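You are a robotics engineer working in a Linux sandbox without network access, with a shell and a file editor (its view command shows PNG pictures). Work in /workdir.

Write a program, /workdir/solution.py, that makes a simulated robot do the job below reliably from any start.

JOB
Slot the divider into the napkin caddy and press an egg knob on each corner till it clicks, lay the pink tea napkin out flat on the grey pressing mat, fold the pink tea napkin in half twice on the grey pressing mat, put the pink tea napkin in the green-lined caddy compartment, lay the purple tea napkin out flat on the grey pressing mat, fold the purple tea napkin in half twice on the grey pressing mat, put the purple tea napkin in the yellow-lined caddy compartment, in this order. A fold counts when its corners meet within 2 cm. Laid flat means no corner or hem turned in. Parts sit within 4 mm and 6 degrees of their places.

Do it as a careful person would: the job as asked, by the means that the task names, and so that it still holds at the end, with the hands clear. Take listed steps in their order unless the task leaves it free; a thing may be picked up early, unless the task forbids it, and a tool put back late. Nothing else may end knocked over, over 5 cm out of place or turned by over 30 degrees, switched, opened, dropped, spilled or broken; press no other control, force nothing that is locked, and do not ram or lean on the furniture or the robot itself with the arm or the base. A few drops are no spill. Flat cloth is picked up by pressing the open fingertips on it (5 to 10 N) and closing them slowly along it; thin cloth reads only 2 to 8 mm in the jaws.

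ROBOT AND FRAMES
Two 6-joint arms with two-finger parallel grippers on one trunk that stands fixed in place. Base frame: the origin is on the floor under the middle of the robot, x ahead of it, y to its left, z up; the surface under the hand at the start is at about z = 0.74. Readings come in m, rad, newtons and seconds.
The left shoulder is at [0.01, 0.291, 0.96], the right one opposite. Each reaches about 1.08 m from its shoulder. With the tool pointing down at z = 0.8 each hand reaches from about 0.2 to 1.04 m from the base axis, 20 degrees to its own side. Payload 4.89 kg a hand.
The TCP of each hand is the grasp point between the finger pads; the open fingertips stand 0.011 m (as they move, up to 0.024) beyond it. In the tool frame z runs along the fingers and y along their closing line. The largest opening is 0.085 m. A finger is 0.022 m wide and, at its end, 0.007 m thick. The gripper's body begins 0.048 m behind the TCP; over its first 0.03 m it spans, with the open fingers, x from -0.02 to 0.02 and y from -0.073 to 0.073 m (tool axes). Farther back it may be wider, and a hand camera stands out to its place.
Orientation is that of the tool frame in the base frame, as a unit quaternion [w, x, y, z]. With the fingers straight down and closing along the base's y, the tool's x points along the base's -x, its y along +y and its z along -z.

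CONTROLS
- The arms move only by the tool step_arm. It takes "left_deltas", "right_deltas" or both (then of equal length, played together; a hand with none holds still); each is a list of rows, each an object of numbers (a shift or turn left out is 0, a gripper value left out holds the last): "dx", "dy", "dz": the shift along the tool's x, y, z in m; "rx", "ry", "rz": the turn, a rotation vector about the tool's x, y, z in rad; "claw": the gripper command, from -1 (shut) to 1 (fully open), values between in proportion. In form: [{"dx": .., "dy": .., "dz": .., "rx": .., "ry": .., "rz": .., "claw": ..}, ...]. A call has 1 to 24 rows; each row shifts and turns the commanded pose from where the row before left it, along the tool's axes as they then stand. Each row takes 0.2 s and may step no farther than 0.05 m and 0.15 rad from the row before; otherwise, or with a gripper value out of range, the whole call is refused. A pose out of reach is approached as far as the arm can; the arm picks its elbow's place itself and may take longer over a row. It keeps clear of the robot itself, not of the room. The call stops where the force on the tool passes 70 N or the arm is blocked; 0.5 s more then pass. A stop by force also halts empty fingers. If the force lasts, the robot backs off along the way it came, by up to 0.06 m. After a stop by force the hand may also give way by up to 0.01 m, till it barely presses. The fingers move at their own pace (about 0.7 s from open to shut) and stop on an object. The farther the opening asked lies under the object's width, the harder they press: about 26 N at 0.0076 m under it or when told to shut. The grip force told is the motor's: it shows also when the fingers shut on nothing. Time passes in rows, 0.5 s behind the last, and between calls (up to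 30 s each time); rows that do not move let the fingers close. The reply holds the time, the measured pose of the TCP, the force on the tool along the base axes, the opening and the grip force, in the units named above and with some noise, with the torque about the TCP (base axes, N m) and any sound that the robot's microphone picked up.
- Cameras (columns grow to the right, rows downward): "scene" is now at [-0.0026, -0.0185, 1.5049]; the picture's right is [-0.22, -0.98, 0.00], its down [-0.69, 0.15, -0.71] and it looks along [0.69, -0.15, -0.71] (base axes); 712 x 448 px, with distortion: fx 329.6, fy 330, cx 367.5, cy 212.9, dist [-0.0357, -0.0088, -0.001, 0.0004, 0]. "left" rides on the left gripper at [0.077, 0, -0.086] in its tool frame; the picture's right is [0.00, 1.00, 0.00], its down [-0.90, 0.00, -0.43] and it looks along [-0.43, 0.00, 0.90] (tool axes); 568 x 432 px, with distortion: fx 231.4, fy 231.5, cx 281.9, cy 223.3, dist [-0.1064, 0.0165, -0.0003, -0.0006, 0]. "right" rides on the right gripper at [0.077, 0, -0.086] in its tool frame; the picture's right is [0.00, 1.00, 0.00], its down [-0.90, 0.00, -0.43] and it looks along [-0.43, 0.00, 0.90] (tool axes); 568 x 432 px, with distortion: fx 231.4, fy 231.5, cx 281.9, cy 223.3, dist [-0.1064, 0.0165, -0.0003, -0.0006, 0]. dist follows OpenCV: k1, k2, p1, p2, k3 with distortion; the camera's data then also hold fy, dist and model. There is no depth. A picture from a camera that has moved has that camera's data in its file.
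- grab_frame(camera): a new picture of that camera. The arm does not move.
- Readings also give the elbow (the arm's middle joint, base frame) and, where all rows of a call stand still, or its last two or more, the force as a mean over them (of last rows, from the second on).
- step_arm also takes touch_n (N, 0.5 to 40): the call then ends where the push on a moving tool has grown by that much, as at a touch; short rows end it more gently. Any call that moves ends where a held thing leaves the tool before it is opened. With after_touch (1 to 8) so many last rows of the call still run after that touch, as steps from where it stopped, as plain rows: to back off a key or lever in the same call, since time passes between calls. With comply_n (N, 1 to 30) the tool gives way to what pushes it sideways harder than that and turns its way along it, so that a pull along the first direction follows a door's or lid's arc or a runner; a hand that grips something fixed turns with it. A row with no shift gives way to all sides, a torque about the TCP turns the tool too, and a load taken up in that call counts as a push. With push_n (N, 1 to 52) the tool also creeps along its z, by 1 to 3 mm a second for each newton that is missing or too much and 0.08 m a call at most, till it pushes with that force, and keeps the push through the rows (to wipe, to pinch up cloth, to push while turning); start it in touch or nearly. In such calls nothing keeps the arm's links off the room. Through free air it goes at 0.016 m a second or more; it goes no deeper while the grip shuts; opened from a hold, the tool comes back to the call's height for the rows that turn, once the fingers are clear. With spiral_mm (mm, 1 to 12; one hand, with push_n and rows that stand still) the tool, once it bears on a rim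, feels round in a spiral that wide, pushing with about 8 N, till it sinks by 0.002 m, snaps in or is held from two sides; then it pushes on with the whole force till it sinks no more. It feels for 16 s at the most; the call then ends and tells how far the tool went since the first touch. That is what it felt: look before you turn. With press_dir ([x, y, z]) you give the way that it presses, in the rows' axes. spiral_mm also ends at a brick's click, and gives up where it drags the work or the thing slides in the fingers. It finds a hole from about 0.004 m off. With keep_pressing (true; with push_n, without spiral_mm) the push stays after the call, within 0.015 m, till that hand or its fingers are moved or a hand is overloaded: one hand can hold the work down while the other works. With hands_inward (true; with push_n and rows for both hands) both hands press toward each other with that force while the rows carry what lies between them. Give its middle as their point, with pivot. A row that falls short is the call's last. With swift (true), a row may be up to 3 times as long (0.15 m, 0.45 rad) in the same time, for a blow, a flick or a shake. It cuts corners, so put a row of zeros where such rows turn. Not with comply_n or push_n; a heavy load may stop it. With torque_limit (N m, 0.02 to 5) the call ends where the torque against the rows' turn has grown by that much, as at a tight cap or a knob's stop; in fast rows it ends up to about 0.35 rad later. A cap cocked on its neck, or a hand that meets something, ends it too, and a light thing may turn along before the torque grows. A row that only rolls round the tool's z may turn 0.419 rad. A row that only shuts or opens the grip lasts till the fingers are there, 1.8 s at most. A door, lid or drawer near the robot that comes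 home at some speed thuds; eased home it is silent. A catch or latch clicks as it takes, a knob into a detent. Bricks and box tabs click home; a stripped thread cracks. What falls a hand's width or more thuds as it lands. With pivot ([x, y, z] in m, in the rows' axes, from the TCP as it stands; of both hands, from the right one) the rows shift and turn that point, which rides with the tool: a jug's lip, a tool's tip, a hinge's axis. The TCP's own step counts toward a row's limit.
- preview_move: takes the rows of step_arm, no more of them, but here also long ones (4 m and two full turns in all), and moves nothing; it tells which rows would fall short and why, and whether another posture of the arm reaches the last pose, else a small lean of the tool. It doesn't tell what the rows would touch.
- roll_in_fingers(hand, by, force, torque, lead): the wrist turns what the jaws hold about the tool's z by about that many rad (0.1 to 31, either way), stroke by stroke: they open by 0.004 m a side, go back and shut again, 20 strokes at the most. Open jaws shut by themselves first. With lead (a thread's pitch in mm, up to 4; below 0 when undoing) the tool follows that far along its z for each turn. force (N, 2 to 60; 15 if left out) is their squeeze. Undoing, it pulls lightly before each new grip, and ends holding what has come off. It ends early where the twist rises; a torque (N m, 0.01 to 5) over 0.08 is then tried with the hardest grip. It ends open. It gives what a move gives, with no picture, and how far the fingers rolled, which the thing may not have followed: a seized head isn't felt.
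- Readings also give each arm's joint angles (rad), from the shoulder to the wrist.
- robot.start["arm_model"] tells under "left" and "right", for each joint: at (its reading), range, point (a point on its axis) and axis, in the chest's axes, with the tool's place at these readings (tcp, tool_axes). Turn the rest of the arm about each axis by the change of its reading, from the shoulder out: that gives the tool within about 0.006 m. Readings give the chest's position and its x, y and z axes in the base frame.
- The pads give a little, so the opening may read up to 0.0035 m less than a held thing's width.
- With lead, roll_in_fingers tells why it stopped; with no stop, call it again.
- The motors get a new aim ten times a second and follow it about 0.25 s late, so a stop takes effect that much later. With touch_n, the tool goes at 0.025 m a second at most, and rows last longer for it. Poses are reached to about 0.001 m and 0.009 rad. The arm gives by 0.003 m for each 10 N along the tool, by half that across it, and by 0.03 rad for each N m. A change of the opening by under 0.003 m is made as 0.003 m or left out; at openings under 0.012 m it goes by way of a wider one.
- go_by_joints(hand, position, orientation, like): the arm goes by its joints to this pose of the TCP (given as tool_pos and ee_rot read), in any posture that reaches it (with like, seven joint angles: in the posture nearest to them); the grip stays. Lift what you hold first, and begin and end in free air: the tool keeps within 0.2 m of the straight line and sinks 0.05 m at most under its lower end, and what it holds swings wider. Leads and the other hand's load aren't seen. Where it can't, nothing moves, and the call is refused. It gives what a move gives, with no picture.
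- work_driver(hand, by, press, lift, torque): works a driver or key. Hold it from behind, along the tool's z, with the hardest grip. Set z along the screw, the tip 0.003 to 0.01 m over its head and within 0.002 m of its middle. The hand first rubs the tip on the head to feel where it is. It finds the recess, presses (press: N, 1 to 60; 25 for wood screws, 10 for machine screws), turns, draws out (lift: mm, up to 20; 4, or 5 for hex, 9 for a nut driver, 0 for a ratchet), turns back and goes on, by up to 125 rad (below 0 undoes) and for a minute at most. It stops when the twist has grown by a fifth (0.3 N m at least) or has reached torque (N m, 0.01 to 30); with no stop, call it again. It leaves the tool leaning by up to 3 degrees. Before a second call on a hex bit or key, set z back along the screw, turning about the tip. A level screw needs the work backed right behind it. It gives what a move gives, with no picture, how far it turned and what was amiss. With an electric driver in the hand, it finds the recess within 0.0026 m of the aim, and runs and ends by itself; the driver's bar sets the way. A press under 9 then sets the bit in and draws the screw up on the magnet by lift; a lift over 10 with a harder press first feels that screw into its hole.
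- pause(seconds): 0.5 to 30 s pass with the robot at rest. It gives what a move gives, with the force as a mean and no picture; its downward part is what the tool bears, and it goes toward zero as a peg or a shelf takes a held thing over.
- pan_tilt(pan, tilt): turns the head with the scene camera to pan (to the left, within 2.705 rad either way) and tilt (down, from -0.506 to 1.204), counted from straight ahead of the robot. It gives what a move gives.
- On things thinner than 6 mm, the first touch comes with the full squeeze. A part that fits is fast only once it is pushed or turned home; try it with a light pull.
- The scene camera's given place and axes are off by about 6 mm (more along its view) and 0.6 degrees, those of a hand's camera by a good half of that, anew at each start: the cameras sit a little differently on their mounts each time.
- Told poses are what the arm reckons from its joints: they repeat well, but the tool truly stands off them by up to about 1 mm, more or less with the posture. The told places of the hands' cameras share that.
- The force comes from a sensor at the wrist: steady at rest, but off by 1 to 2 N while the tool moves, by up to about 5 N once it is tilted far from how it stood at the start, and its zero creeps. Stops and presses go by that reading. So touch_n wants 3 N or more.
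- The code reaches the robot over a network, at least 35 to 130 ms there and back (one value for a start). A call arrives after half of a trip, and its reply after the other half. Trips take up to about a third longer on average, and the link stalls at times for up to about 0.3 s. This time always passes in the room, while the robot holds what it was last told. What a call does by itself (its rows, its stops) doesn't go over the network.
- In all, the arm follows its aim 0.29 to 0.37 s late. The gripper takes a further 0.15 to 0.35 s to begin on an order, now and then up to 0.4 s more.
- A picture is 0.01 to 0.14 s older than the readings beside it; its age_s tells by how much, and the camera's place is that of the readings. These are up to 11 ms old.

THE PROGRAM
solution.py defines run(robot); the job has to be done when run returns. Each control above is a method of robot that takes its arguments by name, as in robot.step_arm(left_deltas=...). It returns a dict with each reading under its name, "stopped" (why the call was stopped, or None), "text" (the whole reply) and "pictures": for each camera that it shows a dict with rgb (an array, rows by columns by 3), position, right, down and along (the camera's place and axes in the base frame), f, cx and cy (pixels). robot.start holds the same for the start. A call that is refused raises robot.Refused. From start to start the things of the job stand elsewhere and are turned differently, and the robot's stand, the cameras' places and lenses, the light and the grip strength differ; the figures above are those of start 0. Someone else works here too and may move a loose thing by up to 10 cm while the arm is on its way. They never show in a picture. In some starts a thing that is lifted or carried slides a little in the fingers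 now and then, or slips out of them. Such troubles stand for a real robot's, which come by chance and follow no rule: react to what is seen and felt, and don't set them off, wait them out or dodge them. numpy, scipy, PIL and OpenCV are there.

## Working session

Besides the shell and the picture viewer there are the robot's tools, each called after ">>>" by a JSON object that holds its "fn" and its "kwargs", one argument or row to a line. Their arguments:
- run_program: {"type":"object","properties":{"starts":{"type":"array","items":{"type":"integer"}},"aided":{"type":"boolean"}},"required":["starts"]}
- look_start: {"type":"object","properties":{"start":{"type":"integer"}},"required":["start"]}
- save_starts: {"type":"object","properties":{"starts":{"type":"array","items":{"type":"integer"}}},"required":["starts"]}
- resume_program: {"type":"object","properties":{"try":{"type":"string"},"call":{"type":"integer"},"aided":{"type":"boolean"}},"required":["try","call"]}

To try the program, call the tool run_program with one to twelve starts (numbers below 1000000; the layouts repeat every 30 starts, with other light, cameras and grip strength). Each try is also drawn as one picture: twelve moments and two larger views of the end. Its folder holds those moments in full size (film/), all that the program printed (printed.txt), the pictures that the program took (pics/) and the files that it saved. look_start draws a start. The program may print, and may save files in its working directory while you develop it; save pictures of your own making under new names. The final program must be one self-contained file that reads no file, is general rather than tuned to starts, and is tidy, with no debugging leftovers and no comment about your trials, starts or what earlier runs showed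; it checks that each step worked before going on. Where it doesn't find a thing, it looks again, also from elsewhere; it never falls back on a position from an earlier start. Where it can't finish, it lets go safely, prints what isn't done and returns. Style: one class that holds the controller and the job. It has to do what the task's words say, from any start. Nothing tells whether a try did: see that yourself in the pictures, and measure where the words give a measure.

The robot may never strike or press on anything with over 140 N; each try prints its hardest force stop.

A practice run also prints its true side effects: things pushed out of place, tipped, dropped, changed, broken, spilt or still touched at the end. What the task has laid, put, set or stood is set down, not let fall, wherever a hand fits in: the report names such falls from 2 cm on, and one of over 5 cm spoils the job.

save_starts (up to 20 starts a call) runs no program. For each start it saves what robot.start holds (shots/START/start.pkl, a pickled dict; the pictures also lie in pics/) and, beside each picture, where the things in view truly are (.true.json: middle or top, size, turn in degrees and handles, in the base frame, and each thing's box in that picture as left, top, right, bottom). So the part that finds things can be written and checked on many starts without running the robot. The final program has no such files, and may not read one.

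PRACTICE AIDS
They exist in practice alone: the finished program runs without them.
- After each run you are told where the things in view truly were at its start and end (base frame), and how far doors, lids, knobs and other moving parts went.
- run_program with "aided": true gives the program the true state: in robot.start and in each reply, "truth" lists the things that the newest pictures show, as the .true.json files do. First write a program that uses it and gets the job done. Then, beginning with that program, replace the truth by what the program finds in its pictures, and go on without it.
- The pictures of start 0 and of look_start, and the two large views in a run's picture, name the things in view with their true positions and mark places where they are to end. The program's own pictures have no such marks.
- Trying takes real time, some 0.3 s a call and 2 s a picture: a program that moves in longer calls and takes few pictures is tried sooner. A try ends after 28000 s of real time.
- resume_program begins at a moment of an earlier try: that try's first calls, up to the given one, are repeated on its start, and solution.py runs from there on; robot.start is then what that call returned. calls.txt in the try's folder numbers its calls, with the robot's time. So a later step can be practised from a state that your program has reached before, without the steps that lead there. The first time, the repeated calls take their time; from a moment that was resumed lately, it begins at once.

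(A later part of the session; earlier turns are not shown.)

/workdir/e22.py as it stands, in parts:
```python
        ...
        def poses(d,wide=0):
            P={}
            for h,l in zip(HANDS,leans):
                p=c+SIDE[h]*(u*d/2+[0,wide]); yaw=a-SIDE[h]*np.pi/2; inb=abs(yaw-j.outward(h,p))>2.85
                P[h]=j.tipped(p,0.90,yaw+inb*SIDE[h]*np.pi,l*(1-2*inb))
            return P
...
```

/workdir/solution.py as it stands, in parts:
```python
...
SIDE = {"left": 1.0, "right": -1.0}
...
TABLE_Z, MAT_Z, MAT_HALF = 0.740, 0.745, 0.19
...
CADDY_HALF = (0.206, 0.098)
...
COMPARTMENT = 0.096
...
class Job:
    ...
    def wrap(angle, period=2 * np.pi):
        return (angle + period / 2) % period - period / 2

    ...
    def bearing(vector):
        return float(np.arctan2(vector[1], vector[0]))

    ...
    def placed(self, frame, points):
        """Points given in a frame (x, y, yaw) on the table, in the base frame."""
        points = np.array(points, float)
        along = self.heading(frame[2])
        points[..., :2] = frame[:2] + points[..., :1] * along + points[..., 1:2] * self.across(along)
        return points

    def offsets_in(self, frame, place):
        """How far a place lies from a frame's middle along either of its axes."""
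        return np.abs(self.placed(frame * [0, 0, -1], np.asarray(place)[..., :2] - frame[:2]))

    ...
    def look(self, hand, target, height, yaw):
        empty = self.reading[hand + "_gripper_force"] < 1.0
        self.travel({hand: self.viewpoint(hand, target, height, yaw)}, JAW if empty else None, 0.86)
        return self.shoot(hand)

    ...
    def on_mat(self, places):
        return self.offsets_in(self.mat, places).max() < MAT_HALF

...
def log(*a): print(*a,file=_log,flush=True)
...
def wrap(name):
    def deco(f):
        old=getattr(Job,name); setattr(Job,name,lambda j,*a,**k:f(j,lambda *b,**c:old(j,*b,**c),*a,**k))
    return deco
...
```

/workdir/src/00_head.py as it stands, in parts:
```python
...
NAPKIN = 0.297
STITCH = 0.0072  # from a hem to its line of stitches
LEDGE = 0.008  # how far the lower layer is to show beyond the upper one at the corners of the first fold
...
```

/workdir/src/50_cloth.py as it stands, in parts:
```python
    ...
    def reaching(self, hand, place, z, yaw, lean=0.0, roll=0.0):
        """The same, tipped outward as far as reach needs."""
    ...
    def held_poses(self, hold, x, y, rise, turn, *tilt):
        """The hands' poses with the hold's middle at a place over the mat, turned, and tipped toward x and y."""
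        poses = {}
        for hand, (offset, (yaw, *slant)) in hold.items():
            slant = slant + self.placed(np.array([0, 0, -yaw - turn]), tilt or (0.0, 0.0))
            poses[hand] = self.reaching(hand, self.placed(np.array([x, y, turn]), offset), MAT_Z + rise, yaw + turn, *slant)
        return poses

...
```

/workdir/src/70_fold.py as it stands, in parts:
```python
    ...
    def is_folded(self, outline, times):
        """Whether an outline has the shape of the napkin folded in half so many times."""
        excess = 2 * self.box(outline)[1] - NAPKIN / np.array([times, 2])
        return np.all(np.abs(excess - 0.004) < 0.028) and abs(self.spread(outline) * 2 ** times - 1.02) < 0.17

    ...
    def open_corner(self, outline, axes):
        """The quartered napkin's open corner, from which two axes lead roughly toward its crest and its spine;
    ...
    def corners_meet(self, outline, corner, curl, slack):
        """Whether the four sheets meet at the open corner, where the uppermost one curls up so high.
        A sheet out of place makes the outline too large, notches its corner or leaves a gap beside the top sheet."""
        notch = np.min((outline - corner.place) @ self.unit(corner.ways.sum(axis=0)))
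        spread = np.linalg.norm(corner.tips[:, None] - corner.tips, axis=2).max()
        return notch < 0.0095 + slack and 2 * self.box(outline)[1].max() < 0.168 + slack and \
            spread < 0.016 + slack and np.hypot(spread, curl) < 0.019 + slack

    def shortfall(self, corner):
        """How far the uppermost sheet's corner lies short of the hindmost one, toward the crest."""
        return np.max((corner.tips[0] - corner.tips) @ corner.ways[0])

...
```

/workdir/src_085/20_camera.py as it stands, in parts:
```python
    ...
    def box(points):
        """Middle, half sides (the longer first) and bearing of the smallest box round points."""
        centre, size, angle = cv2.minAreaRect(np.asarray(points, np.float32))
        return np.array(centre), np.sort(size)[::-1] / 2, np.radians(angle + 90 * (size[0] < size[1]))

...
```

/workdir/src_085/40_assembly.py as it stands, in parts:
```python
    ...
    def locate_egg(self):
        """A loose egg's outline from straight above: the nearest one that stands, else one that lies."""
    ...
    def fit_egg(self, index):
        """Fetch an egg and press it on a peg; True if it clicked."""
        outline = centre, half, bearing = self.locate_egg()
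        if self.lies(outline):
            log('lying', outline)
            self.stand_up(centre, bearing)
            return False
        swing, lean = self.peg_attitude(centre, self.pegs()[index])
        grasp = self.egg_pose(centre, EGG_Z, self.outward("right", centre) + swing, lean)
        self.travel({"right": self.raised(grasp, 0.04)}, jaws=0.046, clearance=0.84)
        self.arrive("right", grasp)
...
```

```bash
cd /workdir; grep -n -i -B3 -A2 "force" runs/089_start13[67]/log.txt | grep -v "^--" | cut -c1-230 | sed 's/runs.089_start//; s/.log.txt//' | head -40; cat src/10_motion.py | sed -n 1,200p
```

```text
136-329-  . t=727.1/1528 n4 l 0.5141 -0.0347 0.7705 f-0.7-0.1-0.3 o35.5 g0 m+0.04-0.12 r 0.5117 -0.2865 0.7701 f+0.0-2.0+0.3 o36.5 g0 m+0.29+0.02  
136-330-  . t=728.5/1530 n3 l 0.5145 -0.0346 0.7685 f-1.7+2.0+15.1 o35.9 g2 m+0.12+0.25 r 0.5118 -0.2864 0.7681 f-1.1-1.8+12.9 o36.9 g2 m+0.20+0.33 {'push_n': 10.0} 
136-331-PRESS True [36, 0] {'l': [0.503, -0.035, -1.58, 0.0], 'r': [0.5, -0.286, 1.561, 0.0]}
136:332:  . t=732.5/1540 n15 l 0.5299 -0.0360 0.7701 f-0.9+0.0+3.7 o2.1 g38 m+0.09+0.01 r 0.5292 -0.2867 0.7702 f+0.5-2.1+1.4 o1.5 g38 m+0.33+0.07  ['stops so far: 1, the hardest at 70 N', 'stopped in row 15 
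136-333-  . t=733.9/1544 n3 l 0.5303 -0.0363 0.7876 f-0.2-0.5+0.3 o2.1 g38 m+0.10-0.08 r 0.5293 -0.2871 0.7873 f+0.3-2.2+0.5 o1.5 g37 m+0.33+0.06  ['stops so far: 1, the hardest at 70 N']
136-334-BITE flat True 2 plough 36 [(2.1, 38), (1.5, 37)]
137-100-  . t=197.6/280 n4 l 0.3768 0.2187 0.7662 f-0.4+0.2+0.0 o40.4 g0 m-0.02-0.05  
137-101-  . t=198.9/286 n3 l 0.3772 0.2181 0.7628 f-2.3-3.7+13.4 o41.3 g3 m+0.14-0.19 {'push_n': 10.0} 
137-102-PRESS True [40, 0] {'l': [0.384, 0.208, 0.54, 0.0]}
137:103:  . t=202.7/303 n17 l 0.3678 0.2345 0.7660 f+1.4-0.3+0.3 o2.0 g31 m+0.02+0.15  ['stops so far: 1, the hardest at 70 N', 'stopped in row 17 (left hand): the force on the tool passed its limit at 70 N (
137-104-  . t=204.1/309 n3 l 0.3675 0.2346 0.7828 f-0.8-0.8-0.3 o2.0 g31 m+0.14-0.13  ['stops so far: 1, the hardest at 70 N']
137-105-BITE flat True 1 plough 40 [(2.0, 31)]
137-256-  . t=551.0/1178 n4 l 0.4089 0.1330 0.7708 f-0.5-0.7+0.2 o36.4 g0 m+0.13-0.09 r 0.6523 0.1157 0.7704 f-0.6-0.4+1.0 o36.0 g0 m+0.07-0.09  ['stops so far: 1, the hardest at 70 N']
137-257-  . t=552.4/1180 n3 l 0.4086 0.1330 0.7682 f-3.0+1.2+14.0 o36.9 g1 m+0.11-0.04 r 0.6525 0.1163 0.7682 f-3.3-1.2+10.7 o36.4 g2 m+0.18-0.04 {'push_n': 10.0} ['stops so far: 1, the hardest at 70 N']
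137-258-PRESS True [36, 0] {'l': [0.409, 0.145, -0.072, 0.0], 'r': [0.653, 0.127, 3.069, 0.0]}
137:259:  . t=556.2/1189 n15 l 0.4075 0.1158 0.7701 f+0.4-0.3+1.3 o1.6 g30 m+0.06+0.00 r 0.6511 0.1000 0.7698 f-1.2+0.5+1.4 o2.4 g4 m+0.00-0.11  ['stops so far: 2, the hardest at 70 N', 'stopped in row 15 (le
137-260-  . t=557.6/1192 n3 l 0.4073 0.1163 0.7874 f-0.3-0.1-0.3 o1.6 g30 m+0.02-0.05 r 0.6519 0.0998 0.7873 f-0.1-0.4+0.3 o2.4 g4 m+0.06+0.00  ['stops so far: 2, the hardest at 70 N']
137-261-BITE flat True 2 plough 36 [(1.6, 30), (2.4, 4)]
    # ------------------------------------------------------------ geometry

    @staticmethod
    def wrap(angle, period=2 * np.pi):
        return (angle + period / 2) % period - period / 2

    @staticmethod
    def heading(angle):
        return np.array([np.cos(angle), np.sin(angle)])

    @staticmethod
    def bearing(vector):
        return float(np.arctan2(vector[1], vector[0]))

    @staticmethod
    def unit(vector):
        return vector / max(np.linalg.norm(vector), 1e-9)

    @staticmethod
    def across(vector):
        return np.array([-vector[1], vector[0]])

    @staticmethod
    def rotation(yaw, lean, roll=0.0):
        return Rotation.from_euler("ZXY", [yaw, roll, np.pi - lean])

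    @staticmethod
    def posed(place, z, yaw, lean=0.0, roll=0.0):
        return np.array([place[0], place[1], z, yaw, lean, roll])

    @staticmethod
    def raised(pose, dz):
        return pose + [0, 0, dz, 0, 0, 0]

    def placed(self, frame, points):
        """Points given in a frame (x, y, yaw) on the table, in the base frame."""
        points = np.array(points, float)
        along = self.heading(frame[2])
        points[..., :2] = frame[:2] + points[..., :1] * along + points[..., 1:2] * self.across(along)
        return points

    def offsets_in(self, frame, place):
        """How far a place lies from a frame's middle along either of its axes."""
        return np.abs(self.placed(frame * [0, 0, -1], np.asarray(place)[..., :2] - frame[:2]))

    def outward(self, hand, point):
        """Bearing of the arm's plane when the hand stands over a point."""
        offset = np.asarray(point[:2]) - [SHOULDER[0], SIDE[hand] * SHOULDER[1]]
        return self.bearing(offset) + SIDE[hand] * np.arcsin(min(ARM_OFFSET / np.linalg.norm(offset), 1.0))

    def skeleton(self, hand, pose):
        """Where the camera, the flange and the wrist's three joints are in a pose."""
        rotation = self.rotation(*pose[3:])
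        camera, flange, wrist = pose[:3] + rotation.apply([HAND_CAMERA, [0, 0, -FLANGE], [0, 0, -TOOL_LENGTH]])
        normal = np.append(self.across(self.heading(self.outward(hand, wrist))), 0.0)
        bend = wrist - WRIST_LINK * self.unit(np.cross(flange - wrist, normal))
        return np.array([camera, flange, wrist, bend, bend + SIDE[hand] * ARM_OFFSET * normal])

    def reachable(self, hand, pose):
        """Whether the arm can take a pose and stays clear of the wall behind the table."""
        joints = self.skeleton(hand, pose)
        jaws = pose[0] + JAW / 2 * abs(np.sin(pose[3]))
        if self.table is not None and np.max(np.append(jaws, joints[:3, 0]) + WALL_GAPS) > self.table[:, 0].max():
            return False
        span = np.linalg.norm(joints[-1] - np.array(SHOULDER) * [1, SIDE[hand], 1])
        return span < ARM_SPAN and abs(pose[3] - self.outward(hand, joints[2])) < 2.9

    def apart(self, poses):
        """Whether the two wrists keep clear of each other in these poses."""
        if len(poses) < 2:
            return True
        cores = []
        for hand, pose in poses.items():
            joints = self.skeleton(hand, pose)
            joints[1] = pose[:3] + (joints[1] - pose[:3]) * PALM / FLANGE
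            cores.append(np.vstack([joints[:1], *np.linspace(joints[1:-1], joints[2:], 6)]))
        return np.linalg.norm(cores[0][:, None] - cores[1], axis=2).min() > WRIST_GAP

    def within_reach(self, hand, pose):
        """The pose, drawn toward the shoulder as far as it needs."""
        pose = np.array(pose, float)
        for _ in range(25):
            pose[3] = np.clip(pose[3], *(self.outward(hand, self.skeleton(hand, pose)[2]) + [-2.88, 2.88]))
            if self.reachable(hand, pose):
                break
            pose[:2] -= 0.01 * self.heading(self.outward(hand, pose))
        return pose

    # -------------------------------------------------------------- motion

    def measured(self, hand):
        w, x, y, z = self.reading[hand + "_ee_rot"]
        return np.array(self.reading[hand + "_tool_pos"]), Rotation.from_quat([x, y, z, w])

    def height(self, hand):
        return self.reading[hand + "_tool_pos"][2]

    def opening(self, hand):
        return self.reading[hand + "_opening"]

    def resync(self, hand):
        """Take the commanded pose to be the measured one."""
        position, rotation = self.aim[hand] = self.measured(hand)
        closing, tool = rotation.apply([[0, 1.0, 0], [0, 0, 1.0]])
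        yaw = self.bearing(closing) - np.pi / 2
        yaw = self.pose[hand][3] + self.wrap(yaw - self.pose[hand][3])
        roll = np.arcsin(closing[2])
        lean = np.arctan2(tool[:2] @ self.heading(yaw), -tool[2] / np.cos(roll))
        self.pose[hand] = np.array([*position, yaw, lean, roll])

    def move(self, paths, jaws=None, step=0.048, rest=0, **options):
        """Take each hand through its poses, in step with the other, with one opening of the jaws
        for all of them or one for each; True if all rows ran."""
        paths = {hand: np.vstack([self.pose[hand], path]) for hand, path in paths.items()}
        legs = np.array([np.diff(path, axis=0) for path in paths.values()])
        counts = np.maximum(np.linalg.norm(legs[..., :3], axis=2) / step,
                            np.linalg.norm(legs[..., 3:], axis=2) / 0.135).max(axis=0)
        counts = np.maximum(np.ceil(counts - 1e-6), 1).astype(int)
        stations = {}
        for hand, path in paths.items():
            parts = [np.linspace(a, b, n + 1)[1:] for a, b, n in zip(path, path[1:], counts)]
            stations[hand] = np.vstack(parts + [path[-1]] * rest)
        counts[-1] += rest
        widths = np.repeat(np.broadcast_to(jaws, len(counts)), counts)
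        for part in (slice(first, first + 24) for first in range(0, counts.sum(), 24)):
            if not self.play({hand: rows[part] for hand, rows in stations.items()}, widths[part], options):
                return False
        return True

    def rows(self, start, poses):
        """The rows that lead a tool from a position and rotation through poses."""
        rows = []
        for pose in poses:
            (position, rotation), start = start, (pose[:3], self.rotation(*pose[3:]))
            shift = rotation.inv().apply(pose[:3] - position)
            turn = (rotation.inv() * start[1]).as_rotvec()
            rows.append(dict(zip(("dx", "dy", "dz", "rx", "ry", "rz"), map(float, [*shift, *turn]))))
        return rows

    def play(self, stations, widths, options):
        """One step_arm call with a row for each station."""
        deltas = {}
        grips = [{} if width is None else {"claw": float(np.clip(2 * width / JAW - 1, -1, 1))} for width in widths]
        for hand, poses in stations.items():
            deltas[hand + "_deltas"] = [dict(row, **grip) for row, grip in zip(self.rows(self.aim[hand], poses), grips)]
            self.pose[hand] = np.array(poses[-1])
            self.aim[hand] = (poses[-1][:3], self.rotation(*poses[-1][3:]))
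        self.reading = self.robot.step_arm(**deltas, **options)
        self.heard.update(sound for sound in ("snap",) if sound in self.reading["text"])
        whole = not self.reading["stopped"] and "out of reach" not in self.reading["text"]
        for hand in stations:
            astray = np.linalg.norm(self.measured(hand)[0] - self.aim[hand][0]) > 0.004
            free = np.linalg.norm(self.reading[hand + "_ft_force"]) < 5.0
            if not whole or (astray and free):
                self.resync(hand)
        return whole

    def arrive(self, hand, pose, jaws=None):
        """Go to a pose and take out what the readings show to be left over."""
        pose = np.array(pose, float)
        self.move({hand: [pose]}, jaws, rest=1)
        for _ in range(3):
            position, rotation = self.measured(hand)
            turn = (rotation.inv() * self.rotation(*pose[3:])).magnitude()
            if np.linalg.norm(position[:2] - pose[:2]) < 0.0005 and turn < 0.007:
                break
            self.aim[hand] = ((position + pose[:3]) / 2, rotation)
            self.move({hand: [pose]}, rest=1)

    def shifted(self, hand, dz):
        return self.raised(self.pose[hand], dz)

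    def set_jaws(self, hands, width):
        self.move({hand: [self.pose[hand]] for hand in hands}, width)

    def routes(self, goals, clearance):
        """Ways to poses over a height that clears everything on the table. Two hands that are to
        work close together take their attitudes first and then close in."""
        apart = goals["left"][:2] - goals["right"][:2] if len(goals) > 1 else np.ones(2)
        paths = {}
        for hand, goal in goals.items():
            start, over = self.pose[hand].copy(), np.array(goal, float)
            start[2], over[2] = max(start[2], clearance), max(over[2], clearance)
            wide = over + SIDE[hand] * np.append(0.05 * self.unit(apart) + [0, 0.12], np.zeros(4))
            stops = (start, wide, over) if np.linalg.norm(apart) < 0.35 else (start, over)
            paths[hand] = [self.within_reach(hand, stop) for stop in stops] + [goal]
        return paths

    def travel(self, goals, jaws=None, clearance=0.90):
        return self.move(self.routes(goals, clearance), jaws, rest=1)

    def parking(self, hand):
        return self.posed((0.46, SIDE[hand] * 0.56), 1.08, 0.0)

    def park(self, hands=HANDS):
        away = {hand: self.parking(hand) for hand in hands
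                if np.linalg.norm(self.pose[hand] - self.parking(hand)) > 0.02}
        if away:
            self.travel(away)
```

```bash
cd /workdir; cp -r src src_089; python3 - <<'EOF'
import re
p='src/40_assembly.py'; s=open(p).read()
s=''.join(l for l in s.splitlines(True) if not re.match(r'\s*log\(',l))
s=s.replace("outline = centre, half, bearing = self.locate_egg()","outline = centre, _, bearing = self.locate_egg()")
open(p,'w').write(s)
p='src/70_fold.py'; s=open(p).read()
old=s[s.index("        return notch < 0.0095 + slack"):s.index("    def shortfall")]
new='''        oversize = 2 * self.box(outline)[1].max() - (QUARTER if self.on_mat(outline) else STOWED_QUARTER)
        return max(notch - 0.0095, oversize, spread - 0.0145, np.hypot(spread, curl) - 0.019) < slack

'''
s=s.replace(old,new); open(p,'w').write(s)
p='src/00_head.py'; s=open(p).read()
s=s.replace("STITCH = 0.0072","QUARTER, STOWED_QUARTER = 0.1625, 0.1585  # the largest outline of a neat quarter, on the mat and in the caddy\nSTITCH = 0.0072")
open(p,'w').write(s)
EOF
cat build.sh; cat src/99_run.py; ./build.sh e34.py tmp/e21b.py && python3 fake.py 7 | tail -3; ./build.sh; grep -n "log(" solution.py; python3 -m pyflakes solution.py 2>&1 | head; awk 'length>125' solution.py | wc -l; wc solution.py; cat src/20_camera.py
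```

```text
#!/bin/bash
# build.sh            -> final program ; build.sh exp.py -> dev program
cd /workdir
if [ -z "$1" ]; then cat src/*.py > solution.py; else cat $(ls src/*.py | grep -v 99_run) dev.py dbg.py cal.py "$@" > solution.py; fi
python3 -m py_compile solution.py

def run(robot):
    Job(robot).run()
True True
369:        red, green, blue = np.moveaxis(np.log(rgb + 4.0), -1, 0)
457:        light = np.log(self.sample(picture, points.reshape(2, 81, 3))[0].sum(axis=-1) + 12)
652:        tone = cv2.GaussianBlur(np.log(rgb.mean(axis=0) + 4), (1, 0), 0, sigmaY=2.0)
699:            tone = np.log(self.sample(picture, self.placed(self.caddy, points))[0] + 4)
1049:        light = np.log(rgb.sum(axis=-1) + 12)
python3.13: No module named pyflakes
1
 1739 11215 97678 solution.py
    # ------------------------------------------------------------- cameras

    def shoot(self, camera):
        picture = dict(self.robot.grab_frame(camera=camera)["pictures"][camera], name=camera)
        if camera in HANDS:
            picture.update(jaws=self.opening(camera), tool=self.measured(camera))
        return picture

    def viewpoint(self, hand, target, height, yaw):
        """A pose from which the hand's camera sees a point clear of the fingers."""
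        for back in np.arange(0.0, 0.5, 0.01):
            offset = back * self.heading(self.outward(hand, target))
            lean = np.arctan2(offset @ self.heading(yaw), height) - 0.14
            lens = np.append(np.asarray(target[:2]) - offset, MAT_Z + height)
            pose = np.array([*(lens - self.rotation(yaw, lean).apply(HAND_CAMERA)), yaw, lean, 0.0])
            if self.reachable(hand, pose):
                break
        return pose

    def look(self, hand, target, height, yaw):
        empty = self.reading[hand + "_gripper_force"] < 1.0
        self.travel({hand: self.viewpoint(hand, target, height, yaw)}, JAW if empty else None, 0.86)
        return self.shoot(hand)

    def lens(self, picture):
        """The camera's place and axes (rows: right, down, along), with its mount's error taken out."""
        axes = np.array([picture["right"], picture["down"], picture["along"]])
        error = self.mount[picture["name"]]
        return picture["position"] + error[:3] @ axes, Rotation.from_rotvec(error[3:]).as_matrix() @ axes

    def project(self, picture, points):
        """Pixels of points in the base frame; those outside the lens's field get (-1, -1)."""
        position, axes = self.lens(picture)
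        local = (np.asarray(points) - position) @ axes.T
        x, y = (local[..., i] / np.maximum(local[..., 2], 1e-3) for i in (0, 1))
        k1, k2, p1, p2, k3 = picture["dist"]
        r2 = x * x + y * y
        gain = 1 + r2 * (k1 + r2 * (k2 + r2 * k3))
        u = picture["f"] * (x * gain + 2 * p1 * x * y + p2 * (r2 + 2 * x * x)) + picture["cx"]
        v = picture["fy"] * (y * gain + 2 * p2 * x * y + p1 * (r2 + 2 * y * y)) + picture["cy"]
        return np.where((r2 < 3.2)[..., None], np.stack([u, v], axis=-1), -1.0)

    def rays(self, picture, pixels):
        matrix = np.array([[picture["f"], 0, picture["cx"]], [0, picture["fy"], picture["cy"]], [0, 0, 1.0]])
        flat = cv2.undistortPointsIter(np.reshape(pixels, (-1, 1, 2)).astype(float), matrix,
                                       np.asarray(picture["dist"], float), None, None,
                                       (cv2.TERM_CRITERIA_COUNT, 30, 0))[:, 0]
        return np.column_stack([flat, np.ones(len(flat))]) @ self.lens(picture)[1]

    def on_plane(self, picture, pixels, z):
        """Where the rays of pixels meet the level z."""
        position, rays = self.lens(picture)[0], self.rays(picture, pixels)
        return (position + rays * ((z - position[2]) / rays[:, 2:]))[:, :2].reshape(np.shape(pixels))

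    def sample(self, picture, points):
        """The picture's colours at points of the base frame, and which of them are in view."""
        pixels = self.project(picture, points).astype(np.float32)
        u, v = pixels[..., 0], pixels[..., 1]
        rows, columns = picture["rgb"].shape[:2]
        seen = (u > 1) & (u < columns - 2) & (v > 1) & (v < rows - 2)
        if picture["name"] in HANDS:
            aside, below = np.abs(u - picture["cx"]), v - picture["cy"]
            gap = 1700 * picture["jaws"] / 2 - 8
            seen &= (below < np.maximum(8, 0.75 * (aside - gap - 45))) | ((aside < gap) & (below < 120))
        return cv2.remap(picture["rgb"].astype(np.float32), u, v, cv2.INTER_LINEAR), seen

    def chroma(self, picture, rgb):
        """Tint (green to magenta) and warmth (blue to orange), which shade leaves alone."""
        red, green, blue = np.moveaxis(np.log(rgb + 4.0), -1, 0)
        return np.stack([red + blue - 2 * green, red - blue], axis=-1) - self.grey[picture["name"]]

    def overhead(self, picture, centre, half, z, cell):
        """The picture redrawn as a map of the level z: rows run along y, columns along x."""
        steps = np.arange(-round(half / cell), round(half / cell) + 1) * cell
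        x, y = np.meshgrid(centre[0] + steps, centre[1] + steps)
        rgb, seen = self.sample(picture, np.stack([x, y, np.full_like(x, z)], axis=-1))
        rgb = cv2.GaussianBlur(rgb, (0, 0), 0.8)
        return dict(rgb=rgb, chroma=self.chroma(picture, rgb), seen=seen, cell=cell,
                    xy=np.stack([x, y], axis=-1))

    @staticmethod
    def coloured(view, colour):
        low, high = np.array(COLOURS[colour]).T
        within = np.all((view["chroma"] > low) & (view["chroma"] < high), axis=-1)
        return within & view["seen"] & (view["rgb"].max(axis=-1) > 45)

    @staticmethod
    def inside(view, polygon, margin=0.0):
        """The part of a map that lies in a polygon, grown or shrunk by a margin."""
        mask = np.zeros(view["seen"].shape, np.uint8)
        corners = [np.round((polygon - view["xy"][0, 0]) / view["cell"]).astype(np.int32)]
        cv2.fillPoly(mask, corners, 1)
        if margin:
            cv2.polylines(mask, corners, True, int(margin > 0), max(round(2 * abs(margin) / view["cell"]), 1))
        return mask > 0

    @staticmethod
    def blobs(view, mask, least, smooth=0.0):
        """Connected patches of at least that area and thicker than smooth, largest first."""
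        size = 2 * int(smooth / view["cell"] / 2) + 1
        kernel = cv2.getStructuringElement(cv2.MORPH_ELLIPSE, (size, size))
        mask = cv2.morphologyEx(mask.astype(np.uint8), cv2.MORPH_OPEN, kernel)
        count, labels, stats, _ = cv2.connectedComponentsWithStats(mask)
        areas = stats[:, cv2.CC_STAT_AREA] * view["cell"] ** 2
        return [labels == i for i in sorted(range(1, count), key=lambda i: -areas[i]) if areas[i] >= least]

    @staticmethod
    def hull(points):
        return cv2.convexHull(np.asarray(points, np.float32))[:, 0].astype(float)

    @staticmethod
    def box(points):
        """Middle, half sides (the longer first) and bearing of the smallest box round points."""
        centre, size, angle = cv2.minAreaRect(np.asarray(points, np.float32))
        return np.array(centre), np.sort(size)[::-1] / 2, np.radians(angle + 90 * (size[0] < size[1]))

    # ------------------------------------------------- fitting to outlines

    @staticmethod
    def rectangle(centre, half, low, high, weights):
        """Edges of a rectangle: ends, outward normal, the level that shows from outside and from
        inside, and the mix of red, green and blue that rises outward across them."""
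        edges = []
        for normal in np.array([[1.0, 0], [0, 1], [-1, 0], [0, -1]]):
            middle, run = centre + normal * half, normal[::-1] * np.maximum(np.array(half) - 0.015, 0.003)
            edges.append((middle - run, middle + run, normal, low, high, np.array(weights, float)))
        return edges

    def edge_marks(self, picture, frame, edges, reach):
        """Pixels at which the picture shows the edges of a thing that stands near frame."""
        steps = np.linspace(-reach, reach, 41)
        eye = self.lens(picture)[0][:2] - frame[:2]
        eye = np.array([eye @ self.heading(frame[2]), eye @ self.across(self.heading(frame[2]))])
        marks = []
        for start, end, normal, outer, inner, weights in edges:
            z = outer if (eye - start) @ normal > 0 else inner
            local = np.linspace(start, end, 30)[:, None] + steps[:, None] * normal
            points = self.placed(frame, np.concatenate([local, np.full(local.shape[:2] + (1,), z)], axis=-1))
            rgb, seen = self.sample(picture, points)
            profile = cv2.GaussianBlur((rgb @ weights).astype(np.float32), (0, 0), 1.5, sigmaY=0.01)
            slope = np.gradient(profile, axis=1)
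            rows, peak = np.arange(len(slope)), slope[:, 3:-3].argmax(axis=1) + 3
            left, top, right = (slope[rows, peak + i] for i in (-1, 0, 1))
            rise = profile[rows, np.minimum(peak + 6, 40)] - profile[rows, np.maximum(peak - 6, 0)]
            good = seen.all(axis=1) & (rise > 12) & (top > left) & (top > right)
            part = 0.5 * (left - right) / np.minimum(left - 2 * top + right, -1e-6)
            found = points[rows, peak] + part[:, None] * (points[rows, peak + 1] - points[rows, peak])
            if good.sum() >= 4:
                marks.append((picture, self.project(picture, found[good]), z, normal, start @ normal))
        return marks

    def finger_marks(self, picture):
        """Pixels at which a hand's picture shows the inner edges of its two open fingertips."""
        position, rotation = picture["tool"]
        ys = np.outer([1, -1], picture["jaws"] / 2 + np.linspace(-0.012, 0.012, 81))
        points = position + rotation.apply(np.column_stack([0 * ys.ravel(), ys.ravel(), 0 * ys.ravel() + OPEN_TIP]))
        light = np.log(self.sample(picture, points.reshape(2, 81, 3))[0].sum(axis=-1) + 12)
        edge = np.gradient(cv2.GaussianBlur(light, (0, 0), 2.0, sigmaY=0.01), axis=1).argmin(axis=1)
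        return self.project(picture, points.reshape(2, 81, 3)[[0, 1], edge])

    def off_middle(self, picture, pixels):
        """How far the middle between two pixels, at the fingertips, seems to lie aside of the tool's axis."""
        position, rotation = picture["tool"]
        origin, rays = (rotation.inv().apply(part) for part in (self.lens(picture)[0] - position,
                                                                 self.rays(picture, pixels)))
        return np.mean(origin[1] + rays[:, 1] * (OPEN_TIP - origin[2]) / rays[:, 2])

    def fit(self, pictures, frame, edges, reaches, calibrate=()):
        """Refine a thing's frame, and the mounts of the cameras named, on its edges in pictures.
        Returns the frame and how many marks lie on the edges."""
        def gaps(values):
            for index, camera in enumerate(calibrate):
                self.mount[camera] = values[3 + 6 * index:9 + 6 * index]
            return 1000 * np.concatenate([(self.on_plane(picture, pixels, z) - values[:2])
                                          @ self.placed(np.array([0, 0, values[2]]), normal) - offset
                                          for picture, pixels, z, normal, offset in marks])

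        def misses(values):
            off = gaps(values)
            aside = [4000 * self.off_middle(*pair) for pair in fingers]
            return np.concatenate([off / (1 + (off / (50 * reach)) ** 2) ** 0.25, aside,
                                   values[3:] * np.tile(MOUNT_WEIGHTS, len(calibrate)), 10 * (values[:3] - frame)])

        fingers = [(picture, self.finger_marks(picture)) for picture in pictures if calibrate and "tool" in picture]
        values = np.concatenate([frame] + [self.mount[camera] for camera in calibrate])
        for reach in reaches:
            marks = [mark for picture in pictures for mark in self.edge_marks(picture, values[:3], edges, reach)]
            if not marks:
                return frame, 0
            values = least_squares(misses, values, x_scale=0.01).x
        return values[:3], int(np.sum(np.abs(gaps(values)) < 2.0))

    def round_outline(self, picture, centre, z, radii, weights):
        """Fit an ellipse to the rim of a round thing at the level z, across which a mix of red, green
        and blue falls. Returns its middle, half axes (the longer first) and bearing, or None."""
        steps = np.linspace(*radii, 40)
        rays = self.heading(np.linspace(0, 2 * np.pi, 48, endpoint=False)).T
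        for _ in range(3):
            points = centre + rays[:, None] * steps[:, None]
            rgb, _ = self.sample(picture, np.concatenate([points, np.full((48, 40, 1), z)], axis=-1))
            profile = cv2.GaussianBlur((rgb @ weights).astype(np.float32), (0, 0), 1.5, sigmaY=0.7)
            if np.median(profile[:, 0] - profile[:, -1]) < 8:
                return None
            rim = points[np.arange(48), np.gradient(profile, axis=1).argmin(axis=1)]
            for keep in (42, 36, 36):
                middle, size, angle = cv2.fitEllipse((1000 * rim).astype(np.float32))
                local = self.placed(np.array([0, 0, -np.radians(angle)]), 1000 * rim - middle)
                rim = rim[np.argsort(np.abs(np.linalg.norm(2 * local / size, axis=1) - 1))[:keep]]
            if not np.linalg.norm(np.array(middle) / 1000 - centre) < radii[1]:
                return None
            centre = np.array(middle) / 1000
        return centre, np.sort(size)[::-1] / 2000, np.radians(angle + 90 * (size[0] < size[1]))
```

```bash
cd /workdir; awk 'length>121{print FILENAME":"FNR": "length": "$0}' src/*.py; python3 - <<'EOF'
import ast,re
s=open('solution.py').read(); t=ast.parse(s)
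names=[n.name for n in ast.walk(t) if isinstance(n,ast.FunctionDef)]
print('unused methods',[n for n in names if len(re.findall(r'\b'+n+r'\b',s))<2])
consts=[x.id for n in t.body if isinstance(n,ast.Assign) for tt in n.targets for x in ast.walk(tt) if isinstance(x,ast.Name)]
print('unused consts',[n for n in consts if len(re.findall(r'\b'+n+r'\b',s))<2])
for f in ast.walk(t):
    if isinstance(f,ast.FunctionDef):
        st={x.id for x in ast.walk(f) if isinstance(x,ast.Name) and isinstance(x.ctx,ast.Store)}|{a.arg for a in f.args.args}
        ld={x.id for x in ast.walk(f) if isinstance(x,ast.Name) and isinstance(x.ctx,ast.Load)}
        if st-ld-{'_','self'}: print(f.name,st-ld-{'_','self'})
EOF
```

```text
src/40_assembly.py:176: 128:         picture = self.look("right", centre + 0.11 * way, 0.16, plane + self.wrap(self.bearing(way) + np.pi / 2 - plane, np.pi))
src/40_assembly.py:197: 122:             along_wall = self.caddy[2] + np.pi / 2 * (abs(self.offsets_in(self.caddy, centre)[1] - CADDY_HALF[1]) < 0.035)
src/50_cloth.py:146: 125:         return np.vstack([uppermost, outline[sharpest & (bends > 0.6) & (np.linalg.norm(outline - corner, axis=1) < 0.036)]])
src/50_cloth.py:322: 124:             poses[hand] = self.reaching(hand, self.placed(np.array([x, y, turn]), offset), MAT_Z + rise, yaw + turn, *slant)
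src/50_cloth.py:326: 123:         stages = np.array([[poses[hand] for hand in hold] for poses in (self.held_poses(hold, *point) for point in track)])
src/70_fold.py:120: 122:         return np.append(self.placed(self.caddy, [COMPARTMENT if colour == "pink" else -COMPARTMENT, 0.0]), self.caddy[2])
src/70_fold.py:194: 124:         corner = self.is_folded(outline, 2) and self.on_mat(outline) and self.open_corner(outline, np.diag([1, SIDE[hand]]))
unused methods ['__init__']
unused consts []
```

```bash
cd /workdir; python3 - <<'EOF'
def rep(p,a,b):
    s=open(p).read(); assert s.count(a)==1,(p,a); open(p,'w').write(s.replace(a,b))
rep('src/40_assembly.py','''        picture = self.look("right", centre + 0.11 * way, 0.16, plane + self.wrap(self.bearing(way) + np.pi / 2 - plane, np.pi))
''','''        yaw = plane + self.wrap(self.bearing(way) + np.pi / 2 - plane, np.pi)
        picture = self.look("right", centre + 0.11 * way, 0.16, yaw)
''')
rep('src/40_assembly.py','''            along_wall = self.caddy[2] + np.pi / 2 * (abs(self.offsets_in(self.caddy, centre)[1] - CADDY_HALF[1]) < 0.035)
''','''            by_long_wall = abs(self.offsets_in(self.caddy, centre)[1] - CADDY_HALF[1]) < 0.035
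            along_wall = self.caddy[2] + np.pi / 2 * by_long_wall
''')
rep('src/50_cloth.py','''        return np.vstack([uppermost, outline[sharpest & (bends > 0.6) & (np.linalg.norm(outline - corner, axis=1) < 0.036)]])
''','''        close = np.linalg.norm(outline - corner, axis=1) < 0.036
        return np.vstack([uppermost, outline[sharpest & (bends > 0.6) & close]])
''')
rep('src/50_cloth.py','''            poses[hand] = self.reaching(hand, self.placed(np.array([x, y, turn]), offset), MAT_Z + rise, yaw + turn, *slant)
''','''            place = self.placed(np.array([x, y, turn]), offset)
            poses[hand] = self.reaching(hand, place, MAT_Z + rise, yaw + turn, *slant)
''')
rep('src/50_cloth.py','''        stages = np.array([[poses[hand] for hand in hold] for poses in (self.held_poses(hold, *point) for point in track)])
''','''        stages = np.array([list(self.held_poses(hold, *point).values()) for point in track])
''')
rep('src/70_fold.py','''        return np.append(self.placed(self.caddy, [COMPARTMENT if colour == "pink" else -COMPARTMENT, 0.0]), self.caddy[2])
''','''        """The frame of a napkin's compartment: the green-lined one for the pink, the yellow-lined for the purple."""
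        along = COMPARTMENT if colour == "pink" else -COMPARTMENT
        return np.append(self.placed(self.caddy, [along, 0.0]), self.caddy[2])
''')
rep('src/70_fold.py','''        corner = self.is_folded(outline, 2) and self.on_mat(outline) and self.open_corner(outline, np.diag([1, SIDE[hand]]))
''','''        quartered = self.is_folded(outline, 2) and self.on_mat(outline)
        corner = quartered and self.open_corner(outline, np.diag([1, SIDE[hand]]))
''')
EOF
./build.sh e34.py tmp/e21b.py && python3 fake.py 7 | tail -3; cat tmp/e21b.py | head -30; ./build.sh; cp solution.py final_090.py; tail -5 solution.py; grep -c "log(" solution.py
```

```text
True True
def run(robot):
    r=Spy(robot); j=calibrated(Job(r),7); j.shoot('scene'); seed(robot)
    sq=np.vstack([np.linspace(a,b,300) for a,b in zip([[.5,-.2],[.8,-.2],[.8,.1],[.5,.1]],[[.8,-.2],[.8,.1],[.5,.1],[.5,-.2]])])
    h=sq*[.5,1]+[.25,0]; q=sq*[.5,.5]+[.25,0]; c=q-q.mean(0)+j.compartment('pink')[:2]
    L=[h,h,q,q,c]; j.locate_caddy=lambda:0; j.see_napkin=lambda c,n: L.pop(0); j.on_mat=lambda *a:True
    r.things=lambda n:[dict(centre=[.6,0,0],own_corners=[[.5,.1,.75],[.5,-.2,.75],[.52,-.19,.75],[.52,.11,.75]],lies_open=1,top_z=1)]
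    old=j.hem_lines; G=[.015,.0,.015,.0,.007,.0,.007,0,.016,.008]+[.007]*30
    def fake(*a):
        b,u=old(*a); g=G.pop(0); return 0*b,0*b+g
    cs=j.corner_tips; j.corner_tips=lambda *a: (cs(*a),np.array([a[1]]))[1]; j.hem_lines=fake; j.blobs=lambda v,m,*a:[np.pad(np.ones((50,50),bool),20)]; j.holding=lambda h:True
    f=j.fold_twice("pink",sq,0.); print(f is not None, j.put_away("pink",*f,0.)); j.set_down(); j.park()
            print("The caddy is assembled and both napkins lie folded in their compartments.")
        self.park()

def run(robot):
    Job(robot).run()
5
```

```bash
cd /workdir; printf '\n\ndef run(robot):\n    Job(robot).run()\n' > src/99_run.py; ./build.sh; cp solution.py final_090.py; tail -6 solution.py; grep -n -E "Spy|truth|pickle|open\(" solution.py
```

```text
            print("The caddy is assembled and both napkins lie folded in their compartments.")
        self.park()


def run(robot):
    Job(robot).run()
```

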